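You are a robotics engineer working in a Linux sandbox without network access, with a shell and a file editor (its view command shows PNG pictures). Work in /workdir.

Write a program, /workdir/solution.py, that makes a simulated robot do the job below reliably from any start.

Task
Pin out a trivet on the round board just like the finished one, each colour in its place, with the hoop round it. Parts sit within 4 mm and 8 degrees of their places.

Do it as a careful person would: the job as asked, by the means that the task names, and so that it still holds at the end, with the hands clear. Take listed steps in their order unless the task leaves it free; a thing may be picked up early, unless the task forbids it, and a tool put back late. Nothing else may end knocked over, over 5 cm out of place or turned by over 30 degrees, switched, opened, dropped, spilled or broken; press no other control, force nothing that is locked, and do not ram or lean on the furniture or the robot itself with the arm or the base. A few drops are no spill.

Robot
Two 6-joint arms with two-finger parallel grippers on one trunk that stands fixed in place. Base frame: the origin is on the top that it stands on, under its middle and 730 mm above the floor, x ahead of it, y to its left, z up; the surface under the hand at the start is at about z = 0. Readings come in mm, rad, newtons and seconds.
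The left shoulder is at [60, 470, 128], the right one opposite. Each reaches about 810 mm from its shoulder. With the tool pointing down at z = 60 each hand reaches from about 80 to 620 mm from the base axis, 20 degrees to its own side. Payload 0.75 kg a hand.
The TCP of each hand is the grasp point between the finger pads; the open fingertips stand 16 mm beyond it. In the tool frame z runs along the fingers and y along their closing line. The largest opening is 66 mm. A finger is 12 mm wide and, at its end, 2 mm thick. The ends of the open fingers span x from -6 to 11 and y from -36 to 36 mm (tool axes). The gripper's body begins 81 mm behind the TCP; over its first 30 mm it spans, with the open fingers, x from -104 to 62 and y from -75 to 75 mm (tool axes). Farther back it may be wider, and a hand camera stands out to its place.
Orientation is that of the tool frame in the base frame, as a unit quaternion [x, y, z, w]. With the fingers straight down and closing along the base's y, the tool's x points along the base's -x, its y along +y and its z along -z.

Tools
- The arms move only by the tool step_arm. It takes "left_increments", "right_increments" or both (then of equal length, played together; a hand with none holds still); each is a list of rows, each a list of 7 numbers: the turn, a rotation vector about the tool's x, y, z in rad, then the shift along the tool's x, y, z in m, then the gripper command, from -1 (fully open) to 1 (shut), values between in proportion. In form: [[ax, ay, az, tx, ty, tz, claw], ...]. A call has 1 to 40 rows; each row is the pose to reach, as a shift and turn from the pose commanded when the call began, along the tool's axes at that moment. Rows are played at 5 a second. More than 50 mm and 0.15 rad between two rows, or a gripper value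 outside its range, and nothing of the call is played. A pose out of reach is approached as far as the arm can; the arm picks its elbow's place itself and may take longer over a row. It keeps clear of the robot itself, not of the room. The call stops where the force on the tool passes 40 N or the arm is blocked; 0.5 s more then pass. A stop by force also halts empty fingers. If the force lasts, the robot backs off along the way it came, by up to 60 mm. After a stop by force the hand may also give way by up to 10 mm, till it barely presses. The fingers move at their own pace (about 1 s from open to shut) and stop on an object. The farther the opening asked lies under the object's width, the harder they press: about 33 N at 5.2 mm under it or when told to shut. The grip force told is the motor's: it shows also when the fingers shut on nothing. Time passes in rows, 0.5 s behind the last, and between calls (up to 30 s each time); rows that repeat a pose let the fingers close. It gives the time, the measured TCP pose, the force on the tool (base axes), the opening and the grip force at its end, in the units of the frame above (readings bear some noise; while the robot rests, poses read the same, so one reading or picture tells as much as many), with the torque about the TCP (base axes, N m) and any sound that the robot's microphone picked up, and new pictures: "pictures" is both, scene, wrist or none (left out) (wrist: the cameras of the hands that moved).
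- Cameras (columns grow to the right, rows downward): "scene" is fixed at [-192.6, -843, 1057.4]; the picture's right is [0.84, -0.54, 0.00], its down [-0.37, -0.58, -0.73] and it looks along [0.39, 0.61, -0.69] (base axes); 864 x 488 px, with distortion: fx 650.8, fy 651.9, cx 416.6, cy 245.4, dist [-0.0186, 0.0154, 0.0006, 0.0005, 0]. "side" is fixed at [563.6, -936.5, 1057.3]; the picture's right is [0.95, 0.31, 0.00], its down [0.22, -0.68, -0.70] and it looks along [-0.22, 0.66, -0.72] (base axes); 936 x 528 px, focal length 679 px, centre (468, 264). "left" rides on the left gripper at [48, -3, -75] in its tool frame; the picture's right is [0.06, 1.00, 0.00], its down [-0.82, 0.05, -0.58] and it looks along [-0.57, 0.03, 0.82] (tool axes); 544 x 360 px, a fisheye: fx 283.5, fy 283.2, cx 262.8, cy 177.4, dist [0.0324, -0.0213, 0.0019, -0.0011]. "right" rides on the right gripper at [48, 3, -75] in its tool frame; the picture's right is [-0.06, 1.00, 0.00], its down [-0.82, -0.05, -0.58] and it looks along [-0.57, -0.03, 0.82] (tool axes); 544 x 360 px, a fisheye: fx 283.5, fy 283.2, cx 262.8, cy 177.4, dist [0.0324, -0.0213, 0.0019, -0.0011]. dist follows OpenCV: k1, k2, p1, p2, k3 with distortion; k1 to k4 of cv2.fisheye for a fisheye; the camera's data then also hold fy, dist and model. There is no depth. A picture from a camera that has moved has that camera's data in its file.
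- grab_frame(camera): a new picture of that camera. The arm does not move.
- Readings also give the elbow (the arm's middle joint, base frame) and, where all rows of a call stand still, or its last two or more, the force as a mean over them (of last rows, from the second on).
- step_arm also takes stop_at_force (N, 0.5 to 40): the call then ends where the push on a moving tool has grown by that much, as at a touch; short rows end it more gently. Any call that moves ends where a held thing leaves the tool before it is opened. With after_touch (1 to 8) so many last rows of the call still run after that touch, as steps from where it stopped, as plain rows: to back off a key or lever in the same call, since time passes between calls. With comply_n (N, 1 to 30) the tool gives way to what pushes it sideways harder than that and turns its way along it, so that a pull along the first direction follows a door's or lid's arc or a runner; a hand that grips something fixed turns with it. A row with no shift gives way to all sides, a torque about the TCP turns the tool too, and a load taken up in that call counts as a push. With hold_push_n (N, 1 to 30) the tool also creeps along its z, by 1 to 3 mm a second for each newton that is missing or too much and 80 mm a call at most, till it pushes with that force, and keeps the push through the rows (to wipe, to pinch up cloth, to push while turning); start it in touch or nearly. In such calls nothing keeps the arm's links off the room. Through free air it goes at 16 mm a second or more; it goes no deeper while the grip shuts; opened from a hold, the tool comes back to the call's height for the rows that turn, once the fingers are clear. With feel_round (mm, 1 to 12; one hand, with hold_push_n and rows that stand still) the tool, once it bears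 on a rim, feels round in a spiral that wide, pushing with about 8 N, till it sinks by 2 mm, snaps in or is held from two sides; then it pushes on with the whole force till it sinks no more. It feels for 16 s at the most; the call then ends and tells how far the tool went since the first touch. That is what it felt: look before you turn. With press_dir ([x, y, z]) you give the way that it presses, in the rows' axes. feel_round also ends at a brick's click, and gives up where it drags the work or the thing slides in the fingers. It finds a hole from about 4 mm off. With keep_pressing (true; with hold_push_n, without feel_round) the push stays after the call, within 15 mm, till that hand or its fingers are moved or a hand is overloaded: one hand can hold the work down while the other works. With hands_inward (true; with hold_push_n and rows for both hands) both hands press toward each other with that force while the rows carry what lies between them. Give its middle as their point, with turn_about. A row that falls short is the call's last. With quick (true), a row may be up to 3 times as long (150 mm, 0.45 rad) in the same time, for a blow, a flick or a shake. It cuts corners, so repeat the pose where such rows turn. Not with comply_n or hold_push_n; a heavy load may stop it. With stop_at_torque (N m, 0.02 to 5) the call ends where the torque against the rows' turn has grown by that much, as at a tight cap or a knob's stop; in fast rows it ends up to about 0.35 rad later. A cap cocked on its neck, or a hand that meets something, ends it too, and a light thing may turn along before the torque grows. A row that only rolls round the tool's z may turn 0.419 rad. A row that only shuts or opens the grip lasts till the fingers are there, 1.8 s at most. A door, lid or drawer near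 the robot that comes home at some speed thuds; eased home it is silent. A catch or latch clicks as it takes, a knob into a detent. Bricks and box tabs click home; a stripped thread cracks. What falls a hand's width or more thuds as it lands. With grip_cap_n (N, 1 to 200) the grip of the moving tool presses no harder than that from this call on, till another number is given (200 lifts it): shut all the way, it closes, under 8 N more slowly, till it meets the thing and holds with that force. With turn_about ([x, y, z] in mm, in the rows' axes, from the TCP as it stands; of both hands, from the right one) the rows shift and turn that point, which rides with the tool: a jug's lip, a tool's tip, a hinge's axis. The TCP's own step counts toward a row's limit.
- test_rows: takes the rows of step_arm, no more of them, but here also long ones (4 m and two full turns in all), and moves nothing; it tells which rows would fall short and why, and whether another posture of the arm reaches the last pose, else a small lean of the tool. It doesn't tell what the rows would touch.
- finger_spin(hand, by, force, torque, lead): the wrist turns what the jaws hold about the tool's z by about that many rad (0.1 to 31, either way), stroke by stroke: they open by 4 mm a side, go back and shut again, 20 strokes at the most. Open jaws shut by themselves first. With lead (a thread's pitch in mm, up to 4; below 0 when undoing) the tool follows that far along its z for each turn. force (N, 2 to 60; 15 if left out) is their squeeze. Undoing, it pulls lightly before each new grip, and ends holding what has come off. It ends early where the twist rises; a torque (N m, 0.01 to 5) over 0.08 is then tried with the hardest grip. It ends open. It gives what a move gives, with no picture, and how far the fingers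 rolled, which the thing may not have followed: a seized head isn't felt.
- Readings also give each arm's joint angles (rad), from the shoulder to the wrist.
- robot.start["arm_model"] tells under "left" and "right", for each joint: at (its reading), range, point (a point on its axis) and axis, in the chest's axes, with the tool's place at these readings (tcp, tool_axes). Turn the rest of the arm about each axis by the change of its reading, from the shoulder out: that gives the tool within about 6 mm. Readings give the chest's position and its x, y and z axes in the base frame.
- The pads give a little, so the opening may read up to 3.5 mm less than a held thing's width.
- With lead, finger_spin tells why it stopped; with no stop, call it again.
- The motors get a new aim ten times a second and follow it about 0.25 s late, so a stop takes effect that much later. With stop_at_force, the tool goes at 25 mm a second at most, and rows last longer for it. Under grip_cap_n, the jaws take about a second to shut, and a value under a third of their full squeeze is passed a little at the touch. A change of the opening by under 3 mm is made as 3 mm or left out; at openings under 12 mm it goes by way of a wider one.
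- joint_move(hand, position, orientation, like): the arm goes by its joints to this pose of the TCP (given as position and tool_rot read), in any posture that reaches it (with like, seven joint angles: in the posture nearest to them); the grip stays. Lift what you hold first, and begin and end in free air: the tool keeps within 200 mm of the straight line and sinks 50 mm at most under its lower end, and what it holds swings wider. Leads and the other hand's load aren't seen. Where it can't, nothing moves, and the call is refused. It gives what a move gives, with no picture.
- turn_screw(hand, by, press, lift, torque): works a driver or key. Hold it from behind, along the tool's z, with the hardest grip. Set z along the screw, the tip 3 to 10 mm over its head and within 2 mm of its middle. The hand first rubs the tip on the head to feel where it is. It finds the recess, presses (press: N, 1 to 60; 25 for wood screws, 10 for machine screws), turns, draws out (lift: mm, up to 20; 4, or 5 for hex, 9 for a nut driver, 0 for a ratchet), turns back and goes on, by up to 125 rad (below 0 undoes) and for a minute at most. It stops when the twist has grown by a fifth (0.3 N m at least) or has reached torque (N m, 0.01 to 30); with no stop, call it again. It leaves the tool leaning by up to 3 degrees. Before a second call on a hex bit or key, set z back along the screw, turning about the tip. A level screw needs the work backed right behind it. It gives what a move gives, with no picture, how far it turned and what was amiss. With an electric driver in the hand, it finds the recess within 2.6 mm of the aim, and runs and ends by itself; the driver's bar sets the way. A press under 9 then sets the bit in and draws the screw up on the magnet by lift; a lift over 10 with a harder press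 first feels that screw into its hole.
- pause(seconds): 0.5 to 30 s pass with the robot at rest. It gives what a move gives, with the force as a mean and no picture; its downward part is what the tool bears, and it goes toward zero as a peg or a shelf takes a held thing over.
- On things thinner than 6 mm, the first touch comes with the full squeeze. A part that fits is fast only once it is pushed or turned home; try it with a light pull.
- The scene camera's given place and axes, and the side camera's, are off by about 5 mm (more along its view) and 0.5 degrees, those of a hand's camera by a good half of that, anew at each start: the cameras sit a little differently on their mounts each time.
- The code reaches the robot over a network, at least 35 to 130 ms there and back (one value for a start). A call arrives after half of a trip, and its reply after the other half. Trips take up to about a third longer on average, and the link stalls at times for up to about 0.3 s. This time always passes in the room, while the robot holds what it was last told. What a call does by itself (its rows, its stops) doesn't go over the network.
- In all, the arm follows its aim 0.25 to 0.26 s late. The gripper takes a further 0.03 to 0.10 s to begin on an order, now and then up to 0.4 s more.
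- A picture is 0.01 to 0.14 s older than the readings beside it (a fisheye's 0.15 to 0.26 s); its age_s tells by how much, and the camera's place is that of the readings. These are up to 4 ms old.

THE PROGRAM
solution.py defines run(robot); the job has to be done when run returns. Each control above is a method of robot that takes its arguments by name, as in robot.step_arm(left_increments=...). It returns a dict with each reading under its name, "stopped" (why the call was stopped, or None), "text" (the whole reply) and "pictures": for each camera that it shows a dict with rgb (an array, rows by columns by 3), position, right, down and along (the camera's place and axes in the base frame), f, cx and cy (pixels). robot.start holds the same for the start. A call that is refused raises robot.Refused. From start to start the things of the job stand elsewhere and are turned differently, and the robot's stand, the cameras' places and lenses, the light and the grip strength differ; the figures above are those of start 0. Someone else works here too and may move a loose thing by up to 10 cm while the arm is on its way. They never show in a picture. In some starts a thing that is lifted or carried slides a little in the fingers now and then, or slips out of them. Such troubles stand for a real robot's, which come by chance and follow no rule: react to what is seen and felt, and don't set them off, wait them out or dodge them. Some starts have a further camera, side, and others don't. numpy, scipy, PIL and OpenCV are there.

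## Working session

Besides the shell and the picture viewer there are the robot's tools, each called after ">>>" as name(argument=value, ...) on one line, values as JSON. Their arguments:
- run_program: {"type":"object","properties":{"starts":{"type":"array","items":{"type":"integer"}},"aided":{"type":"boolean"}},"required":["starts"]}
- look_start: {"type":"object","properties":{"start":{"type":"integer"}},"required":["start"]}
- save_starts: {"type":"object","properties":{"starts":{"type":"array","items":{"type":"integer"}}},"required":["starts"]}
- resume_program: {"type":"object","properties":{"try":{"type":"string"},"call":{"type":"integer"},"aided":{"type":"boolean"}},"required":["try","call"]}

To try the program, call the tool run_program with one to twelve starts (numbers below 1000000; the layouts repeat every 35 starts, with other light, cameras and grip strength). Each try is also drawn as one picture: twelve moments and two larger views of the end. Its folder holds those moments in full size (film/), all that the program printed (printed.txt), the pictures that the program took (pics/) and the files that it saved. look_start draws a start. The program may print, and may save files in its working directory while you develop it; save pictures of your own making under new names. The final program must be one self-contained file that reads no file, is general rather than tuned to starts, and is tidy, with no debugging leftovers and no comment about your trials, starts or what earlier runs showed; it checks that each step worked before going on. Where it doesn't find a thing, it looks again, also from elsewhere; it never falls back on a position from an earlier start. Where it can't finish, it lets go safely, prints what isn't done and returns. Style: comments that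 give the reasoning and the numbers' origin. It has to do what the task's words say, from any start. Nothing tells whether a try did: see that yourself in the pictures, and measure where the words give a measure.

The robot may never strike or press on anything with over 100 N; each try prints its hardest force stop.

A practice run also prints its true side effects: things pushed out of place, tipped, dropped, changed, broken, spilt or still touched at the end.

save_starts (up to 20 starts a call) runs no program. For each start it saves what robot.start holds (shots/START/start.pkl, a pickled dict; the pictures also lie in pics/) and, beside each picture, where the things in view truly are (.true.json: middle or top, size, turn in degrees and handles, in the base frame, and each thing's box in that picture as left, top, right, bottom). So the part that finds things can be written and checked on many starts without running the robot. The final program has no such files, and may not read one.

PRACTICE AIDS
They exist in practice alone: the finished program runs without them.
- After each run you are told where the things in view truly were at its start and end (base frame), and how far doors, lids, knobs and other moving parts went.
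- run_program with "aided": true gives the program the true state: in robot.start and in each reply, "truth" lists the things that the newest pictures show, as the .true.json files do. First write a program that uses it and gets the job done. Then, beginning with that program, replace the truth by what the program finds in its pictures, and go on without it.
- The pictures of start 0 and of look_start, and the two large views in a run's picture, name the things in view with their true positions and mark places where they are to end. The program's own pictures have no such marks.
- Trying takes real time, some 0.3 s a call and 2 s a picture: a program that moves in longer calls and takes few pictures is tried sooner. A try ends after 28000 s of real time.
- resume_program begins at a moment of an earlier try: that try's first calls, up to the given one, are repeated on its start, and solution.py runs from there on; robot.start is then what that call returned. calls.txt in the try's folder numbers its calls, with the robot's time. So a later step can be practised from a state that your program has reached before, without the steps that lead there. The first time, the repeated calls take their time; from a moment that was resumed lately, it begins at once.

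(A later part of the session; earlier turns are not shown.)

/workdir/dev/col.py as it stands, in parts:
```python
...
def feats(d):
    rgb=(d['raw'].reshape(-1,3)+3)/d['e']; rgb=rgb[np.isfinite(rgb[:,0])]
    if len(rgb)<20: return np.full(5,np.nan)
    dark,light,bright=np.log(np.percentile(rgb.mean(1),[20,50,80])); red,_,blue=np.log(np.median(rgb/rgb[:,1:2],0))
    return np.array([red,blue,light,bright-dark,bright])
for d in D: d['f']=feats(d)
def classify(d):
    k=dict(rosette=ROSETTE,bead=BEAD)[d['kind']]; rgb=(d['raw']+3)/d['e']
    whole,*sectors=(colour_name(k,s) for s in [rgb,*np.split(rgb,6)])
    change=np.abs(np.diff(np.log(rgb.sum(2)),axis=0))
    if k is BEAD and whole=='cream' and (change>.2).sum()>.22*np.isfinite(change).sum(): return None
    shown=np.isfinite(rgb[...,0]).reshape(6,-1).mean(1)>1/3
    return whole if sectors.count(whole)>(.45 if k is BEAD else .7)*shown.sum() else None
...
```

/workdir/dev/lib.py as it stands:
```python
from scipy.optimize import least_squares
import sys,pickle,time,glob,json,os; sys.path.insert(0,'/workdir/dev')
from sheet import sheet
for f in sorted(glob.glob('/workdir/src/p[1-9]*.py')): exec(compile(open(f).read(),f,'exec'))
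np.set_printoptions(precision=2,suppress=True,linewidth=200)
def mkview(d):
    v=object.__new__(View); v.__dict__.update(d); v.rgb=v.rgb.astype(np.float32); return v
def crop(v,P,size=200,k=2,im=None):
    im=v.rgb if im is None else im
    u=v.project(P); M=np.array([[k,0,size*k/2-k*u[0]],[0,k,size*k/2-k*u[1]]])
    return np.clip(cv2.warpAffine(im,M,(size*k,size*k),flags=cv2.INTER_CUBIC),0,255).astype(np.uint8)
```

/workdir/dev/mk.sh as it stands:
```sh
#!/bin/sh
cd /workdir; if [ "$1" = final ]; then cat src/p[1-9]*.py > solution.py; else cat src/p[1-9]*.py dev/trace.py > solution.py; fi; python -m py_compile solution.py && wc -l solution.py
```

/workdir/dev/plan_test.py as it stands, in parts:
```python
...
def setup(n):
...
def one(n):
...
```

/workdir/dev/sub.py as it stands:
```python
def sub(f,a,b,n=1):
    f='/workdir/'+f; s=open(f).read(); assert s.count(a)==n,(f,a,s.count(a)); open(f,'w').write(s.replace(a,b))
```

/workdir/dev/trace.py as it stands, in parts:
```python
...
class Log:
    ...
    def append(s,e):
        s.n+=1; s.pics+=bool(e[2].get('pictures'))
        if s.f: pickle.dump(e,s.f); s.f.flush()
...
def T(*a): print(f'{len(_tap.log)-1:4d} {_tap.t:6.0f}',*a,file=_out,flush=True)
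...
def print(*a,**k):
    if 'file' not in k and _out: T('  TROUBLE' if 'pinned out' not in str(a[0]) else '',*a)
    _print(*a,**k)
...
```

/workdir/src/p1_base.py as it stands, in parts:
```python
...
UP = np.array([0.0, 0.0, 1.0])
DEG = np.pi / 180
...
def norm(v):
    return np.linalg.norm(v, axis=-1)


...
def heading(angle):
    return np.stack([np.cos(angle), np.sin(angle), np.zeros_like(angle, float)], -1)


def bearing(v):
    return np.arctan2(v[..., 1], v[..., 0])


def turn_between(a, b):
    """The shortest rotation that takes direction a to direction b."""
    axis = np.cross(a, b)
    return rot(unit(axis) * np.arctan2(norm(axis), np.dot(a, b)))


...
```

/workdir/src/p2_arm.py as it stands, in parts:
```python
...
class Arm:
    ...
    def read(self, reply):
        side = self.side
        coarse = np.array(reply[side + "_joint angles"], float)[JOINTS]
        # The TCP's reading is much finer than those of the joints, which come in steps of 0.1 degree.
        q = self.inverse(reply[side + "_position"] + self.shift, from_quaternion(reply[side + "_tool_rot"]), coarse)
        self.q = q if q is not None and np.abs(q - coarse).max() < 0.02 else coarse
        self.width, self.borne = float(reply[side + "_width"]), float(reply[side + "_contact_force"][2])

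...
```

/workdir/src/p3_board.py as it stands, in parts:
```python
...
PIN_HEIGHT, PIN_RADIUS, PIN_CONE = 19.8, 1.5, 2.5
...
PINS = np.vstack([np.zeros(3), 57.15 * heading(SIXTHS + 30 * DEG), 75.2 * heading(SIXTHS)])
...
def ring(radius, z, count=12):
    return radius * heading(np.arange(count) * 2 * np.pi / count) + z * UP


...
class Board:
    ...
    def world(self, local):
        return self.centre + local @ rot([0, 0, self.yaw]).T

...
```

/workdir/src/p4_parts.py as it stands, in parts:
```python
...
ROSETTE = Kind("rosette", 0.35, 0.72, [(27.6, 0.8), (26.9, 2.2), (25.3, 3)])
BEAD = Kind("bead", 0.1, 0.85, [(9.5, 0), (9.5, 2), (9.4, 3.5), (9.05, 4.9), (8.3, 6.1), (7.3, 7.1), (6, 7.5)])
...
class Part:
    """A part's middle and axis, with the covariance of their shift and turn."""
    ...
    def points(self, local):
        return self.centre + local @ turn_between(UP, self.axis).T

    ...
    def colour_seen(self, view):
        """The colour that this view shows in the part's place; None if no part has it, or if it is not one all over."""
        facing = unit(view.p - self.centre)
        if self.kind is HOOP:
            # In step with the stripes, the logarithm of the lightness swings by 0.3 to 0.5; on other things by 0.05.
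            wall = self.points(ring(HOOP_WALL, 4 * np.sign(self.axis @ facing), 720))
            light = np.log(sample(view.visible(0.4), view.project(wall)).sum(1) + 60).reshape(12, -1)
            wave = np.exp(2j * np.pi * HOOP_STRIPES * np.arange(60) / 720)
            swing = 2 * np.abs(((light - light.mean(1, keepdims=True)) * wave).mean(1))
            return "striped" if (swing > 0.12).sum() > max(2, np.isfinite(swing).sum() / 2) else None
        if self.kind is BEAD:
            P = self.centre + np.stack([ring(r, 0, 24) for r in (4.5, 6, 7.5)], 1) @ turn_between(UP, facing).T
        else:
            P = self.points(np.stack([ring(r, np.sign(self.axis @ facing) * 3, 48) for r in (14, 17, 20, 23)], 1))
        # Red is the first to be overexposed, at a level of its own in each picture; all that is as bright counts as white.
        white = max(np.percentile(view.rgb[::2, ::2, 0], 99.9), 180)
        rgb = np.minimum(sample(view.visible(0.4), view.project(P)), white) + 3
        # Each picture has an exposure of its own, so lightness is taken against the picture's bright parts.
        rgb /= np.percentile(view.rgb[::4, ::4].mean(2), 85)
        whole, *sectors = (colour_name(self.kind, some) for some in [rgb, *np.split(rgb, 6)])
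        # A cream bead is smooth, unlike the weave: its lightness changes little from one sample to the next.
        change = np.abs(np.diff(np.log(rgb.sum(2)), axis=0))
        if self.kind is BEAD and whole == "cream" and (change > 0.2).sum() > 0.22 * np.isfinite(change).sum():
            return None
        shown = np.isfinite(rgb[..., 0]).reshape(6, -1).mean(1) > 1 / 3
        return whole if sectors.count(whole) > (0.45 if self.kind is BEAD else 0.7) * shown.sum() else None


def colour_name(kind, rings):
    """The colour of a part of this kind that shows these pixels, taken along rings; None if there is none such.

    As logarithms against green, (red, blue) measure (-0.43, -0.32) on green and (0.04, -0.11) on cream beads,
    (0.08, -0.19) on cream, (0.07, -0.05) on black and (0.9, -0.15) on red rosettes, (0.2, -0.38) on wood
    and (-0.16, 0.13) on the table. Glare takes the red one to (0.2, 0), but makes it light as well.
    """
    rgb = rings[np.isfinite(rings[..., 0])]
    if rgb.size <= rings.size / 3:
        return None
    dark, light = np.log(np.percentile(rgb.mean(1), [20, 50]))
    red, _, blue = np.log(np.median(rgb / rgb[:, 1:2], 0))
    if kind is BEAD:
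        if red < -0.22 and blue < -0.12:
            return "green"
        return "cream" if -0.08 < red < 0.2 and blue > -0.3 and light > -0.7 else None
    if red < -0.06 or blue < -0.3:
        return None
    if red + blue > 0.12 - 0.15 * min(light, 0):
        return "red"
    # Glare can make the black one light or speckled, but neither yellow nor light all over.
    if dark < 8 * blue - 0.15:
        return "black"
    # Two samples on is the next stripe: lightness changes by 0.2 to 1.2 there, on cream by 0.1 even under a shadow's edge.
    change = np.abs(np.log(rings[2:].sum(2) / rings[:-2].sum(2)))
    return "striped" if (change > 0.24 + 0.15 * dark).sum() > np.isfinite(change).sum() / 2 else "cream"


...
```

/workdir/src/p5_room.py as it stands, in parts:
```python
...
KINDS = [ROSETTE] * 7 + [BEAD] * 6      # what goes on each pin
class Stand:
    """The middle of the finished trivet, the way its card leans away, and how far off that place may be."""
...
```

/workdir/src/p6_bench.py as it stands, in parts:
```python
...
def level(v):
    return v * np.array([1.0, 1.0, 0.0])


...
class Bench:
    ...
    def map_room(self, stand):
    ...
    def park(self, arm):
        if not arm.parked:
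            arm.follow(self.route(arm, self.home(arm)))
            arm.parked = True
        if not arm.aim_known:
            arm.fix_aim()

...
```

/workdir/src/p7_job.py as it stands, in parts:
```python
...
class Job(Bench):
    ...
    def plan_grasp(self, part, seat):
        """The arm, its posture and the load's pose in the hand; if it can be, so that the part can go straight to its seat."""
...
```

```bash
cd /workdir; cat > dev/drop_test.py <<'E'
exec(open('dev/plan_test.py').read().split("def one(n)")[0])
names=dict(s='striped',b='black',c='cream',r='red',g='green')
def rest_rosette(j,xy):
    pins=j.board.world(PINS)+UP*PIN_HEIGHT
    pts=[pins]+[s.points(np.vstack([ring(r,3,40) for r in (27,20,12)])) for s in j.seated]+[j.board.centre+ring(105,0,200)]
    pts=np.vstack(pts); best=None
    for tilt in range(0,56,2):
        for az in (range(0,360,10) if tilt else [0]):
            n=UP*np.cos(tilt*DEG)+heading(az*DEG)*np.sin(tilt*DEG); T=turn_between(UP,n)
            rim=ring(26.5,-3,36)@T.T; P=rim[:,:2]+xy
            floor=np.where(norm(P-j.board.centre[:2])<105.7,18,0.)
            for s in j.seated: floor=np.where(norm(P-s.centre[:2])<27,24,floor)
            z=(floor-rim[:,2]).max()
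            d=pts[:,:2]-xy+3*n[:2]; h=-(d@n[:2])/n[2]; inside=(d**2).sum(1)+h**2<27**2
            if inside.any(): z=max(z,(pts[inside,2]-h[inside]+3*n[2]).max())
            if best is None or z<best[0]-.01: best=(z,n)
    return np.r_[xy,best[0]],best[1]
def trial(n,kind,count,seed):
    j=setup(n); rng=np.random.default_rng(seed); j.map_room(Stand(j.stand.middle,j.stand.yaw,8))
    for a in j.arms: j.park(a)
    j.seats=[Part(k,names[c],p+k.half*UP) for k,c,p in zip(KINDS,'sbcrbcrcgcgcg',j.board.world(PINS))]
    loose=list(j.loose); res=[]
    for _ in range(count):
        k=rng.integers(7) if kind is ROSETTE else rng.integers(7,13); j.seated=j.seats[:k]; seat=j.seats[k]
        while True:
            xy=seat.centre[:2]+rng.normal(size=2)*35
            if kind is ROSETTE: c,ax=rest_rosette(j,xy); break
            d=norm(j.board.world(PINS)[:,:2]-xy); ds=np.array([norm(s.centre[:2]-xy)-s.kind.radius for s in j.seated]); r=norm(xy-j.board.centre[:2])
            if d.min()<11 or 103<r<116 or (ds[7:]<9.5).any() or -2<ds[:7].min()<7: continue
            ax=UP if rng.random()<.4 else heading(rng.uniform(0,6.28))
            c=np.r_[xy,(24 if ds.min()<0 else 18 if r<105 else 0)+(7.5 if ax is UP else 9.5)]; break
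        part=Part(kind,seat.colour,c,ax); j.loose=loose+[part]; j.failed_grasps=[]
        try: arm,q,load,direct=j.plan_grasp(part,seat); res.append('D' if direct else 'i')
        except Trouble: res.append('X'); print('  X',k,(c-j.board.centre).round(),'r',round(norm(level(c-j.board.centre))),'tilt',round(part.tilt()/DEG),'az',round(bearing(ax)/DEG),flush=True)
    print(n,kind.name,''.join(res),flush=True)
if __name__=='__main__':
    for n in map(int,sys.argv[3:]): trial(n,dict(r=ROSETTE,b=BEAD)[sys.argv[1]],int(sys.argv[2]),n)
E
time timeout 570 python dev/drop_test.py r 20 0 1
```

```text
0 rosette DDDDDDDDDDDDDDDDDDDD
  X 6 [31. -8.  9.] r 32 tilt 0 az 0
1 rosette DDXDDDDDDDDiDDDDDDDD
real	0m35.654s
user	0m24.777s
sys	0m0.199s
```

```bash
cd /workdir; time timeout 280 python dev/drop_test.py r 40 2 3 5 6;  time timeout 280 python dev/drop_test.py b 30 0 1 2; tail -n 1 /tmp/a.txt /tmp/b.txt
```

```text
  X 5 [-11. -30.   9.] r 32 tilt 0 az 0
  X 2 [-29.  49.  14.] r 57 tilt 26 az -60
2 rosette DDXDDDDDDDDDDDDDDDDDDDDDDDDDDDDDDDDDDXDD
  X 5 [ 26. -50.  14.] r 57 tilt 26 az 120
3 rosette DDDDDDDDDDDDDDDDDDDXDDDDDDDDDDDDDDDDDDDD
  X 6 [ 15. -35.   9.] r 38 tilt 0 az 0
5 rosette DDDDDDDDDDDXDDDDDDDDDDDDDDDDDDDDDDDDDDDD
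6 rosette DDDDDDDDDDDDDDDDDDDDDDDDDDDDDDDDDDDDDDDD
0 bead DiDiiiiDiiiDiDiDiiiDiDiiiiiDDD
  X 11 [ -95. -107.  -10.] r 143 tilt 0 az 0
1 bead iiDiiiiiiiiiXiiiiDDiiiDDDDiDii
  X 10 [-106.   62.   -8.] r 123 tilt 90 az 15
  X 11 [-26. -81.   8.] r 85 tilt 0 az 0
2 bead iDiiiiiDiiDDiiXiDiiDXiiiiDiDiD
==> /tmp/a.txt <==
015_start584 252

==> /tmp/b.txt <==
017_start730 319
real	2m6.673s
user	1m24.114s
sys	0m0.175s

real	4m12.406s
user	4m6.560s
sys	0m0.104s
```

```bash
cd /workdir; sleep 45; pgrep -f mkcol | wc -l; ls cache/*.col | wc -l; python dev/col.py | tr '\n' ' '; cat > dev/col3.py <<'E'
exec(open('dev/col.py').read().split("def report")[0])
C=collections.defaultdict(lambda:[0,0]); S=collections.Counter()
for d in D:
    c=classify(d); k=(d['run'][4:],'stand' in d,d['kind'],d['colour']); C[k][0]+=c!=d['colour']; C[k][1]+=1
    if c!=d['colour'] and d['kind']=='rosette':
        rgb=(d['raw']+3)/d['e']; S[d['colour'],''.join((colour_name(ROSETTE,s) or '-')[0] for s in [rgb]),''.join(sorted((colour_name(ROSETTE,s) or '-')[0] for s in np.split(rgb,6)))]+=1
print()
for k,v in sorted(C.items(),key=lambda x:-x[1][0]/x[1][1])[:14]: print(k,v)
print(S.most_common(30))
E
python dev/col3.py
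```

```text
0
64
(False, 'bead', 'cream', 'None') 101 (False, 'bead', 'cream', 'cream') 2960 (False, 'bead', 'green', 'None') 11 (False, 'bead', 'green', 'green') 3224 (False, 'rosette', 'black', 'None') 32 (False, 'rosette', 'black', 'black') 3198 (False, 'rosette', 'black', 'striped') 2 (False, 'rosette', 'cream', 'None') 15 (False, 'rosette', 'cream', 'cream') 2700 (False, 'rosette', 'red', 'red') 2694 (False, 'rosette', 'striped', 'None') 70 (False, 'rosette', 'striped', 'striped') 1600 (True, 'bead', 'cream', 'None') 68 (True, 'bead', 'cream', 'cream') 627 (True, 'bead', 'green', 'None') 4 (True, 'bead', 'green', 'green') 709 (True, 'rosette', 'black', 'black') 470 (True, 'rosette', 'cream', 'None') 32 (True, 'rosette', 'cream', 'cream') 443 (True, 'rosette', 'red', 'red') 474 (True, 'rosette', 'striped', 'striped') 239 
('start719', True, 'rosette', 'cream') [9, 20]
('start653', True, 'rosette', 'cream') [5, 14]
('start713', True, 'bead', 'cream') [4, 12]
('start647', True, 'bead', 'cream') [4, 13]
('start653', True, 'bead', 'cream') [6, 21]
('start625', True, 'rosette', 'cream') [3, 11]
('start379', True, 'bead', 'cream') [3, 12]
('start528', True, 'rosette', 'cream') [2, 8]
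('start543', True, 'rosette', 'cream') [3, 12]
('start719', False, 'rosette', 'striped') [1, 4]
('start631', False, 'rosette', 'striped') [26, 108]
('start719', True, 'bead', 'cream') [7, 30]
('start591', True, 'bead', 'cream') [3, 13]
('start539', True, 'bead', 'cream') [2, 9]
[(('cream', 'c', 'ccccss'), 37), (('striped', 's', 'bbssss'), 25), (('black', 'b', 'bbbbss'), 13), (('striped', 's', '-bbsss'), 7), (('striped', 's', '--ssss'), 6), (('cream', 'c', 'cccsss'), 6), (('black', 'b', 'bbbsss'), 6), (('black', 'b', 'bbbbcs'), 5), (('striped', 's', 'ccssss'), 5), (('striped', 's', '--bsss'), 4), (('striped', 's', 'cccsss'), 4), (('striped', 's', 'bbbsss'), 4), (('striped', 's', '---sss'), 3), (('striped', 's', '-cssss'), 2), (('striped', 'c', 'ccssss'), 2), (('cream', 's', 'cccsss'), 2), (('black', 's', 'csssss'), 2), (('black', 's', 'bbbsss'), 2), (('striped', 's', '---bss'), 1), (('cream', 'c', '--cccc'), 1), (('striped', 's', 'bcssss'), 1), (('striped', 'c', 'cccsss'), 1), (('striped', 's', '-ccsss'), 1), (('black', 'b', '-bbbbs'), 1), (('striped', 's', '--bcss'), 1), (('black', 'b', 'bbbccs'), 1), (('cream', 'c', '---ccc'), 1), (('striped', 's', '-bssss'), 1), (('black', 'b', '-bbbss'), 1), (('black', 'b', 'bbbcss'), 1)]
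```

```bash
cd /workdir; cat > dev/col4.py <<'E'
exec(open('dev/col.py').read().split("def classify")[0].replace("for d in D: d['f']=feats(d)",""))
import warnings; warnings.simplefilter('ignore')
R=[d for d in D if d['kind']=='rosette' and d['colour']!='red']
def f(r):
    x=r[np.isfinite(r[...,0])]
    if x.size<=r.size/3: return [np.nan]*4
    red,_,blue=np.log(np.median(x/x[:,1:2],0)); return [red,blue,np.log(np.percentile(x.mean(1),20)),np.nanmedian(np.abs(np.log(r[2:].sum(2)/r[:-2].sum(2))))]
F=np.array([[f(s) for s in [r,*np.split(r,6)]] for r in [(d['raw']+3)/d['e'] for d in R]]); y=np.array([dict(black=1,striped=2,cream=3)[d['colour']] for d in R])
red,blue,dark,rip=np.moveaxis(F,-1,0)
for k1,k0,a,b,share in itertools.product((8,),(-.15,),(.22,.24,.26),(0,.07,.15),(.7,.6)):
    c=np.where(~((red>=-.06)&(blue>=-.3)),0,np.where(dark<k1*blue+k0,1,np.where(rip>a+b*dark,2,3)))
    o=np.where((c[:,1:]==c[:,:1]).sum(1)>share*np.isfinite(red[:,1:]).sum(1),c[:,0],0)
    print(k1,k0,a,b,share,'none',[int(((o==0)&(y==k)).sum()) for k in (1,2,3)],'wrong',[int(((o!=0)&(o!=y)&(y==k)).sum()) for k in (1,2,3)])
E
python dev/col4.py
```

```text
8 -0.15 0.22 0 0.7 none [32, 71, 31] wrong [2, 0, 0]
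8 -0.15 0.22 0 0.6 none [12, 33, 5] wrong [2, 1, 0]
8 -0.15 0.22 0.07 0.7 none [32, 69, 53] wrong [2, 0, 0]
8 -0.15 0.22 0.07 0.6 none [12, 28, 8] wrong [2, 0, 0]
8 -0.15 0.22 0.15 0.7 none [32, 63, 122] wrong [2, 0, 0]
8 -0.15 0.22 0.15 0.6 none [12, 25, 34] wrong [2, 0, 0]
8 -0.15 0.24 0 0.7 none [32, 75, 11] wrong [2, 1, 0]
8 -0.15 0.24 0 0.6 none [12, 34, 2] wrong [2, 5, 0]
8 -0.15 0.24 0.07 0.7 none [32, 71, 25] wrong [2, 0, 0]
8 -0.15 0.24 0.07 0.6 none [12, 30, 4] wrong [2, 0, 0]
8 -0.15 0.24 0.15 0.7 none [32, 67, 67] wrong [2, 0, 0]
8 -0.15 0.24 0.15 0.6 none [12, 29, 12] wrong [2, 0, 0]
8 -0.15 0.26 0 0.7 none [32, 82, 5] wrong [2, 2, 0]
8 -0.15 0.26 0 0.6 none [12, 37, 1] wrong [2, 6, 0]
8 -0.15 0.26 0.07 0.7 none [32, 75, 10] wrong [2, 0, 0]
8 -0.15 0.26 0.07 0.6 none [12, 31, 3] wrong [2, 5, 0]
8 -0.15 0.26 0.15 0.7 none [33, 70, 29] wrong [1, 0, 0]
8 -0.15 0.26 0.15 0.6 none [12, 29, 6] wrong [2, 0, 0]
```

```bash
cd /workdir; cat > /tmp/e.py <<'E'
exec(open('/workdir/dev/sub.py').read())
sub('src/p4_parts.py','0.24 + 0.15 * dark','0.24 + 0.07 * dark')
sub('src/p4_parts.py','(0.45 if self.kind is BEAD else 0.7)','(0.45 if self.kind is BEAD else 0.6)')
E
python /tmp/e.py; cat dev/m8.py; (timeout 560 python dev/m8.py 017_start631 017_start655 017_start660 017_start701 017_start706 016_start639 016_start640 016_start647 > /tmp/a.txt 2>&1 &); timeout 560 python dev/m8.py 017_start710 017_start713 017_start716 017_start720 017_start726 017_start730 016_start653 015_start625 > /tmp/b.txt 2>&1; sleep 10; cat /tmp/a.txt /tmp/b.txt | cut -c1-330
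```

```text
# notice over all free-hand views of runs: misses and false finds; inspect of tilted bead
exec(open('dev/rl.py').read())
for run in sys.argv[1:]:
    j=load_run(run); j.map_room(Stand(j.stand.middle,j.stand.yaw,8)); false=[]; found=collections.Counter(); n=0; weak=[]
    for i in range(24,42):
        r=j.log[i][2]
        if not r.get('pictures'): continue
        v=view_at(j,i); j.loose=[]; n+=1
        for p in j.notice(v):
            t=[x for x in v.truth if p.kind.name in x['name'] and p.colour in x['name'] and norm(np.array(x['centre'])-p.centre)<30]
            if t: found[(t[0]['name'],*map(int,t[0]['centre'][:2]))]+=1; weak+=[f'{p} {p.match:.2f}']*int(p.kind is BEAD and p.match<.8)
            else: false.append(f'{i} {p} {p.centre.round()} {p.match:.2f}')
    print(run,n,'distinct',len(found),list(found.values()),'false',false,'weak',weak)
017_start631 16 distinct 14 [2, 2, 4, 6, 4, 5, 3, 3, 5, 3, 6, 6, 2, 2] false [] weak ['green bead 0.79']
017_start655 16 distinct 14 [3, 2, 2, 1, 5, 6, 6, 4, 3, 4, 3, 6, 2, 2] false [] weak []
017_start660 15 distinct 14 [1, 2, 2, 7, 3, 5, 5, 6, 3, 3, 4, 6, 2, 2] false [] weak ['green bead 0.80']
017_start701 16 distinct 14 [2, 2, 4, 4, 5, 3, 5, 3, 3, 6, 5, 6, 2, 2] false [] weak ['green bead 0.72']
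017_start706 16 distinct 14 [3, 3, 7, 6, 5, 3, 2, 6, 3, 3, 4, 5, 2, 1] false [] weak ['cream bead 0.79']
016_start639 16 distinct 14 [5, 4, 5, 2, 6, 5, 3, 4, 3, 2, 4, 5, 2, 2] false [] weak ['green bead 0.78', 'green bead 0.73']
016_start640 16 distinct 14 [1, 3, 2, 4, 3, 2, 5, 6, 3, 3, 5, 6, 2, 2] false [] weak []
016_start647 16 distinct 14 [1, 3, 3, 5, 5, 4, 6, 7, 3, 4, 4, 4, 6, 2] false [] weak ['green bead 0.79']
017_start710 16 distinct 14 [1, 3, 2, 4, 3, 2, 3, 6, 3, 3, 5, 6, 2, 2] false [] weak []
017_start713 16 distinct 14 [2, 4, 5, 5, 6, 5, 4, 2, 3, 5, 6, 7, 2, 2] false [] weak ['green bead 0.79', 'cream bead 0.80']
017_start716 16 distinct 14 [5, 5, 4, 2, 4, 5, 6, 6, 3, 3, 5, 6, 2, 2] false [] weak ['green bead 0.75']
017_start720 16 distinct 14 [1, 3, 6, 2, 4, 8, 5, 3, 6, 3, 6, 5, 2, 2] false [] weak ['green bead 0.76']
017_start726 16 distinct 14 [2, 7, 7, 4, 7, 5, 2, 6, 3, 3, 4, 5, 2, 2] false [] weak []
017_start730 16 distinct 14 [3, 2, 3, 5, 7, 5, 6, 6, 3, 4, 4, 6, 2, 2] false [] weak ['green bead 0.78']
016_start653 14 distinct 12 [3, 3, 6, 6, 1, 3, 3, 2, 3, 2, 2, 2] false [] weak ['cream bead 0.80']
015_start625 16 distinct 14 [6, 7, 5, 3, 2, 3, 7, 4, 3, 5, 6, 5, 2, 2] false [] weak ['green bead 0.78']
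```

```bash
cd /workdir; dev/mk.sh; python -c "import ast;ast.parse(open('solution.py').read())"; timeout 300 python dev/plan_test.py 0 19 | cut -c1-250
```

```text
2016 solution.py
0 280 [7, 6] 37 15 l6 l6 l6 l6 l6 l6 l6 l-0 l12(3s) r-24/155 r-0 r-0 r-0 r-0 sg 107 rows 2183 18s 79/72:1.2
19 280 [7, 6] 33 15 l6 l6 l6 l6 l6 l6 l6 l6 l-24 r12e49 r-0 r-0 r-12 r-0 sg 102 rows 2133 17s 
```

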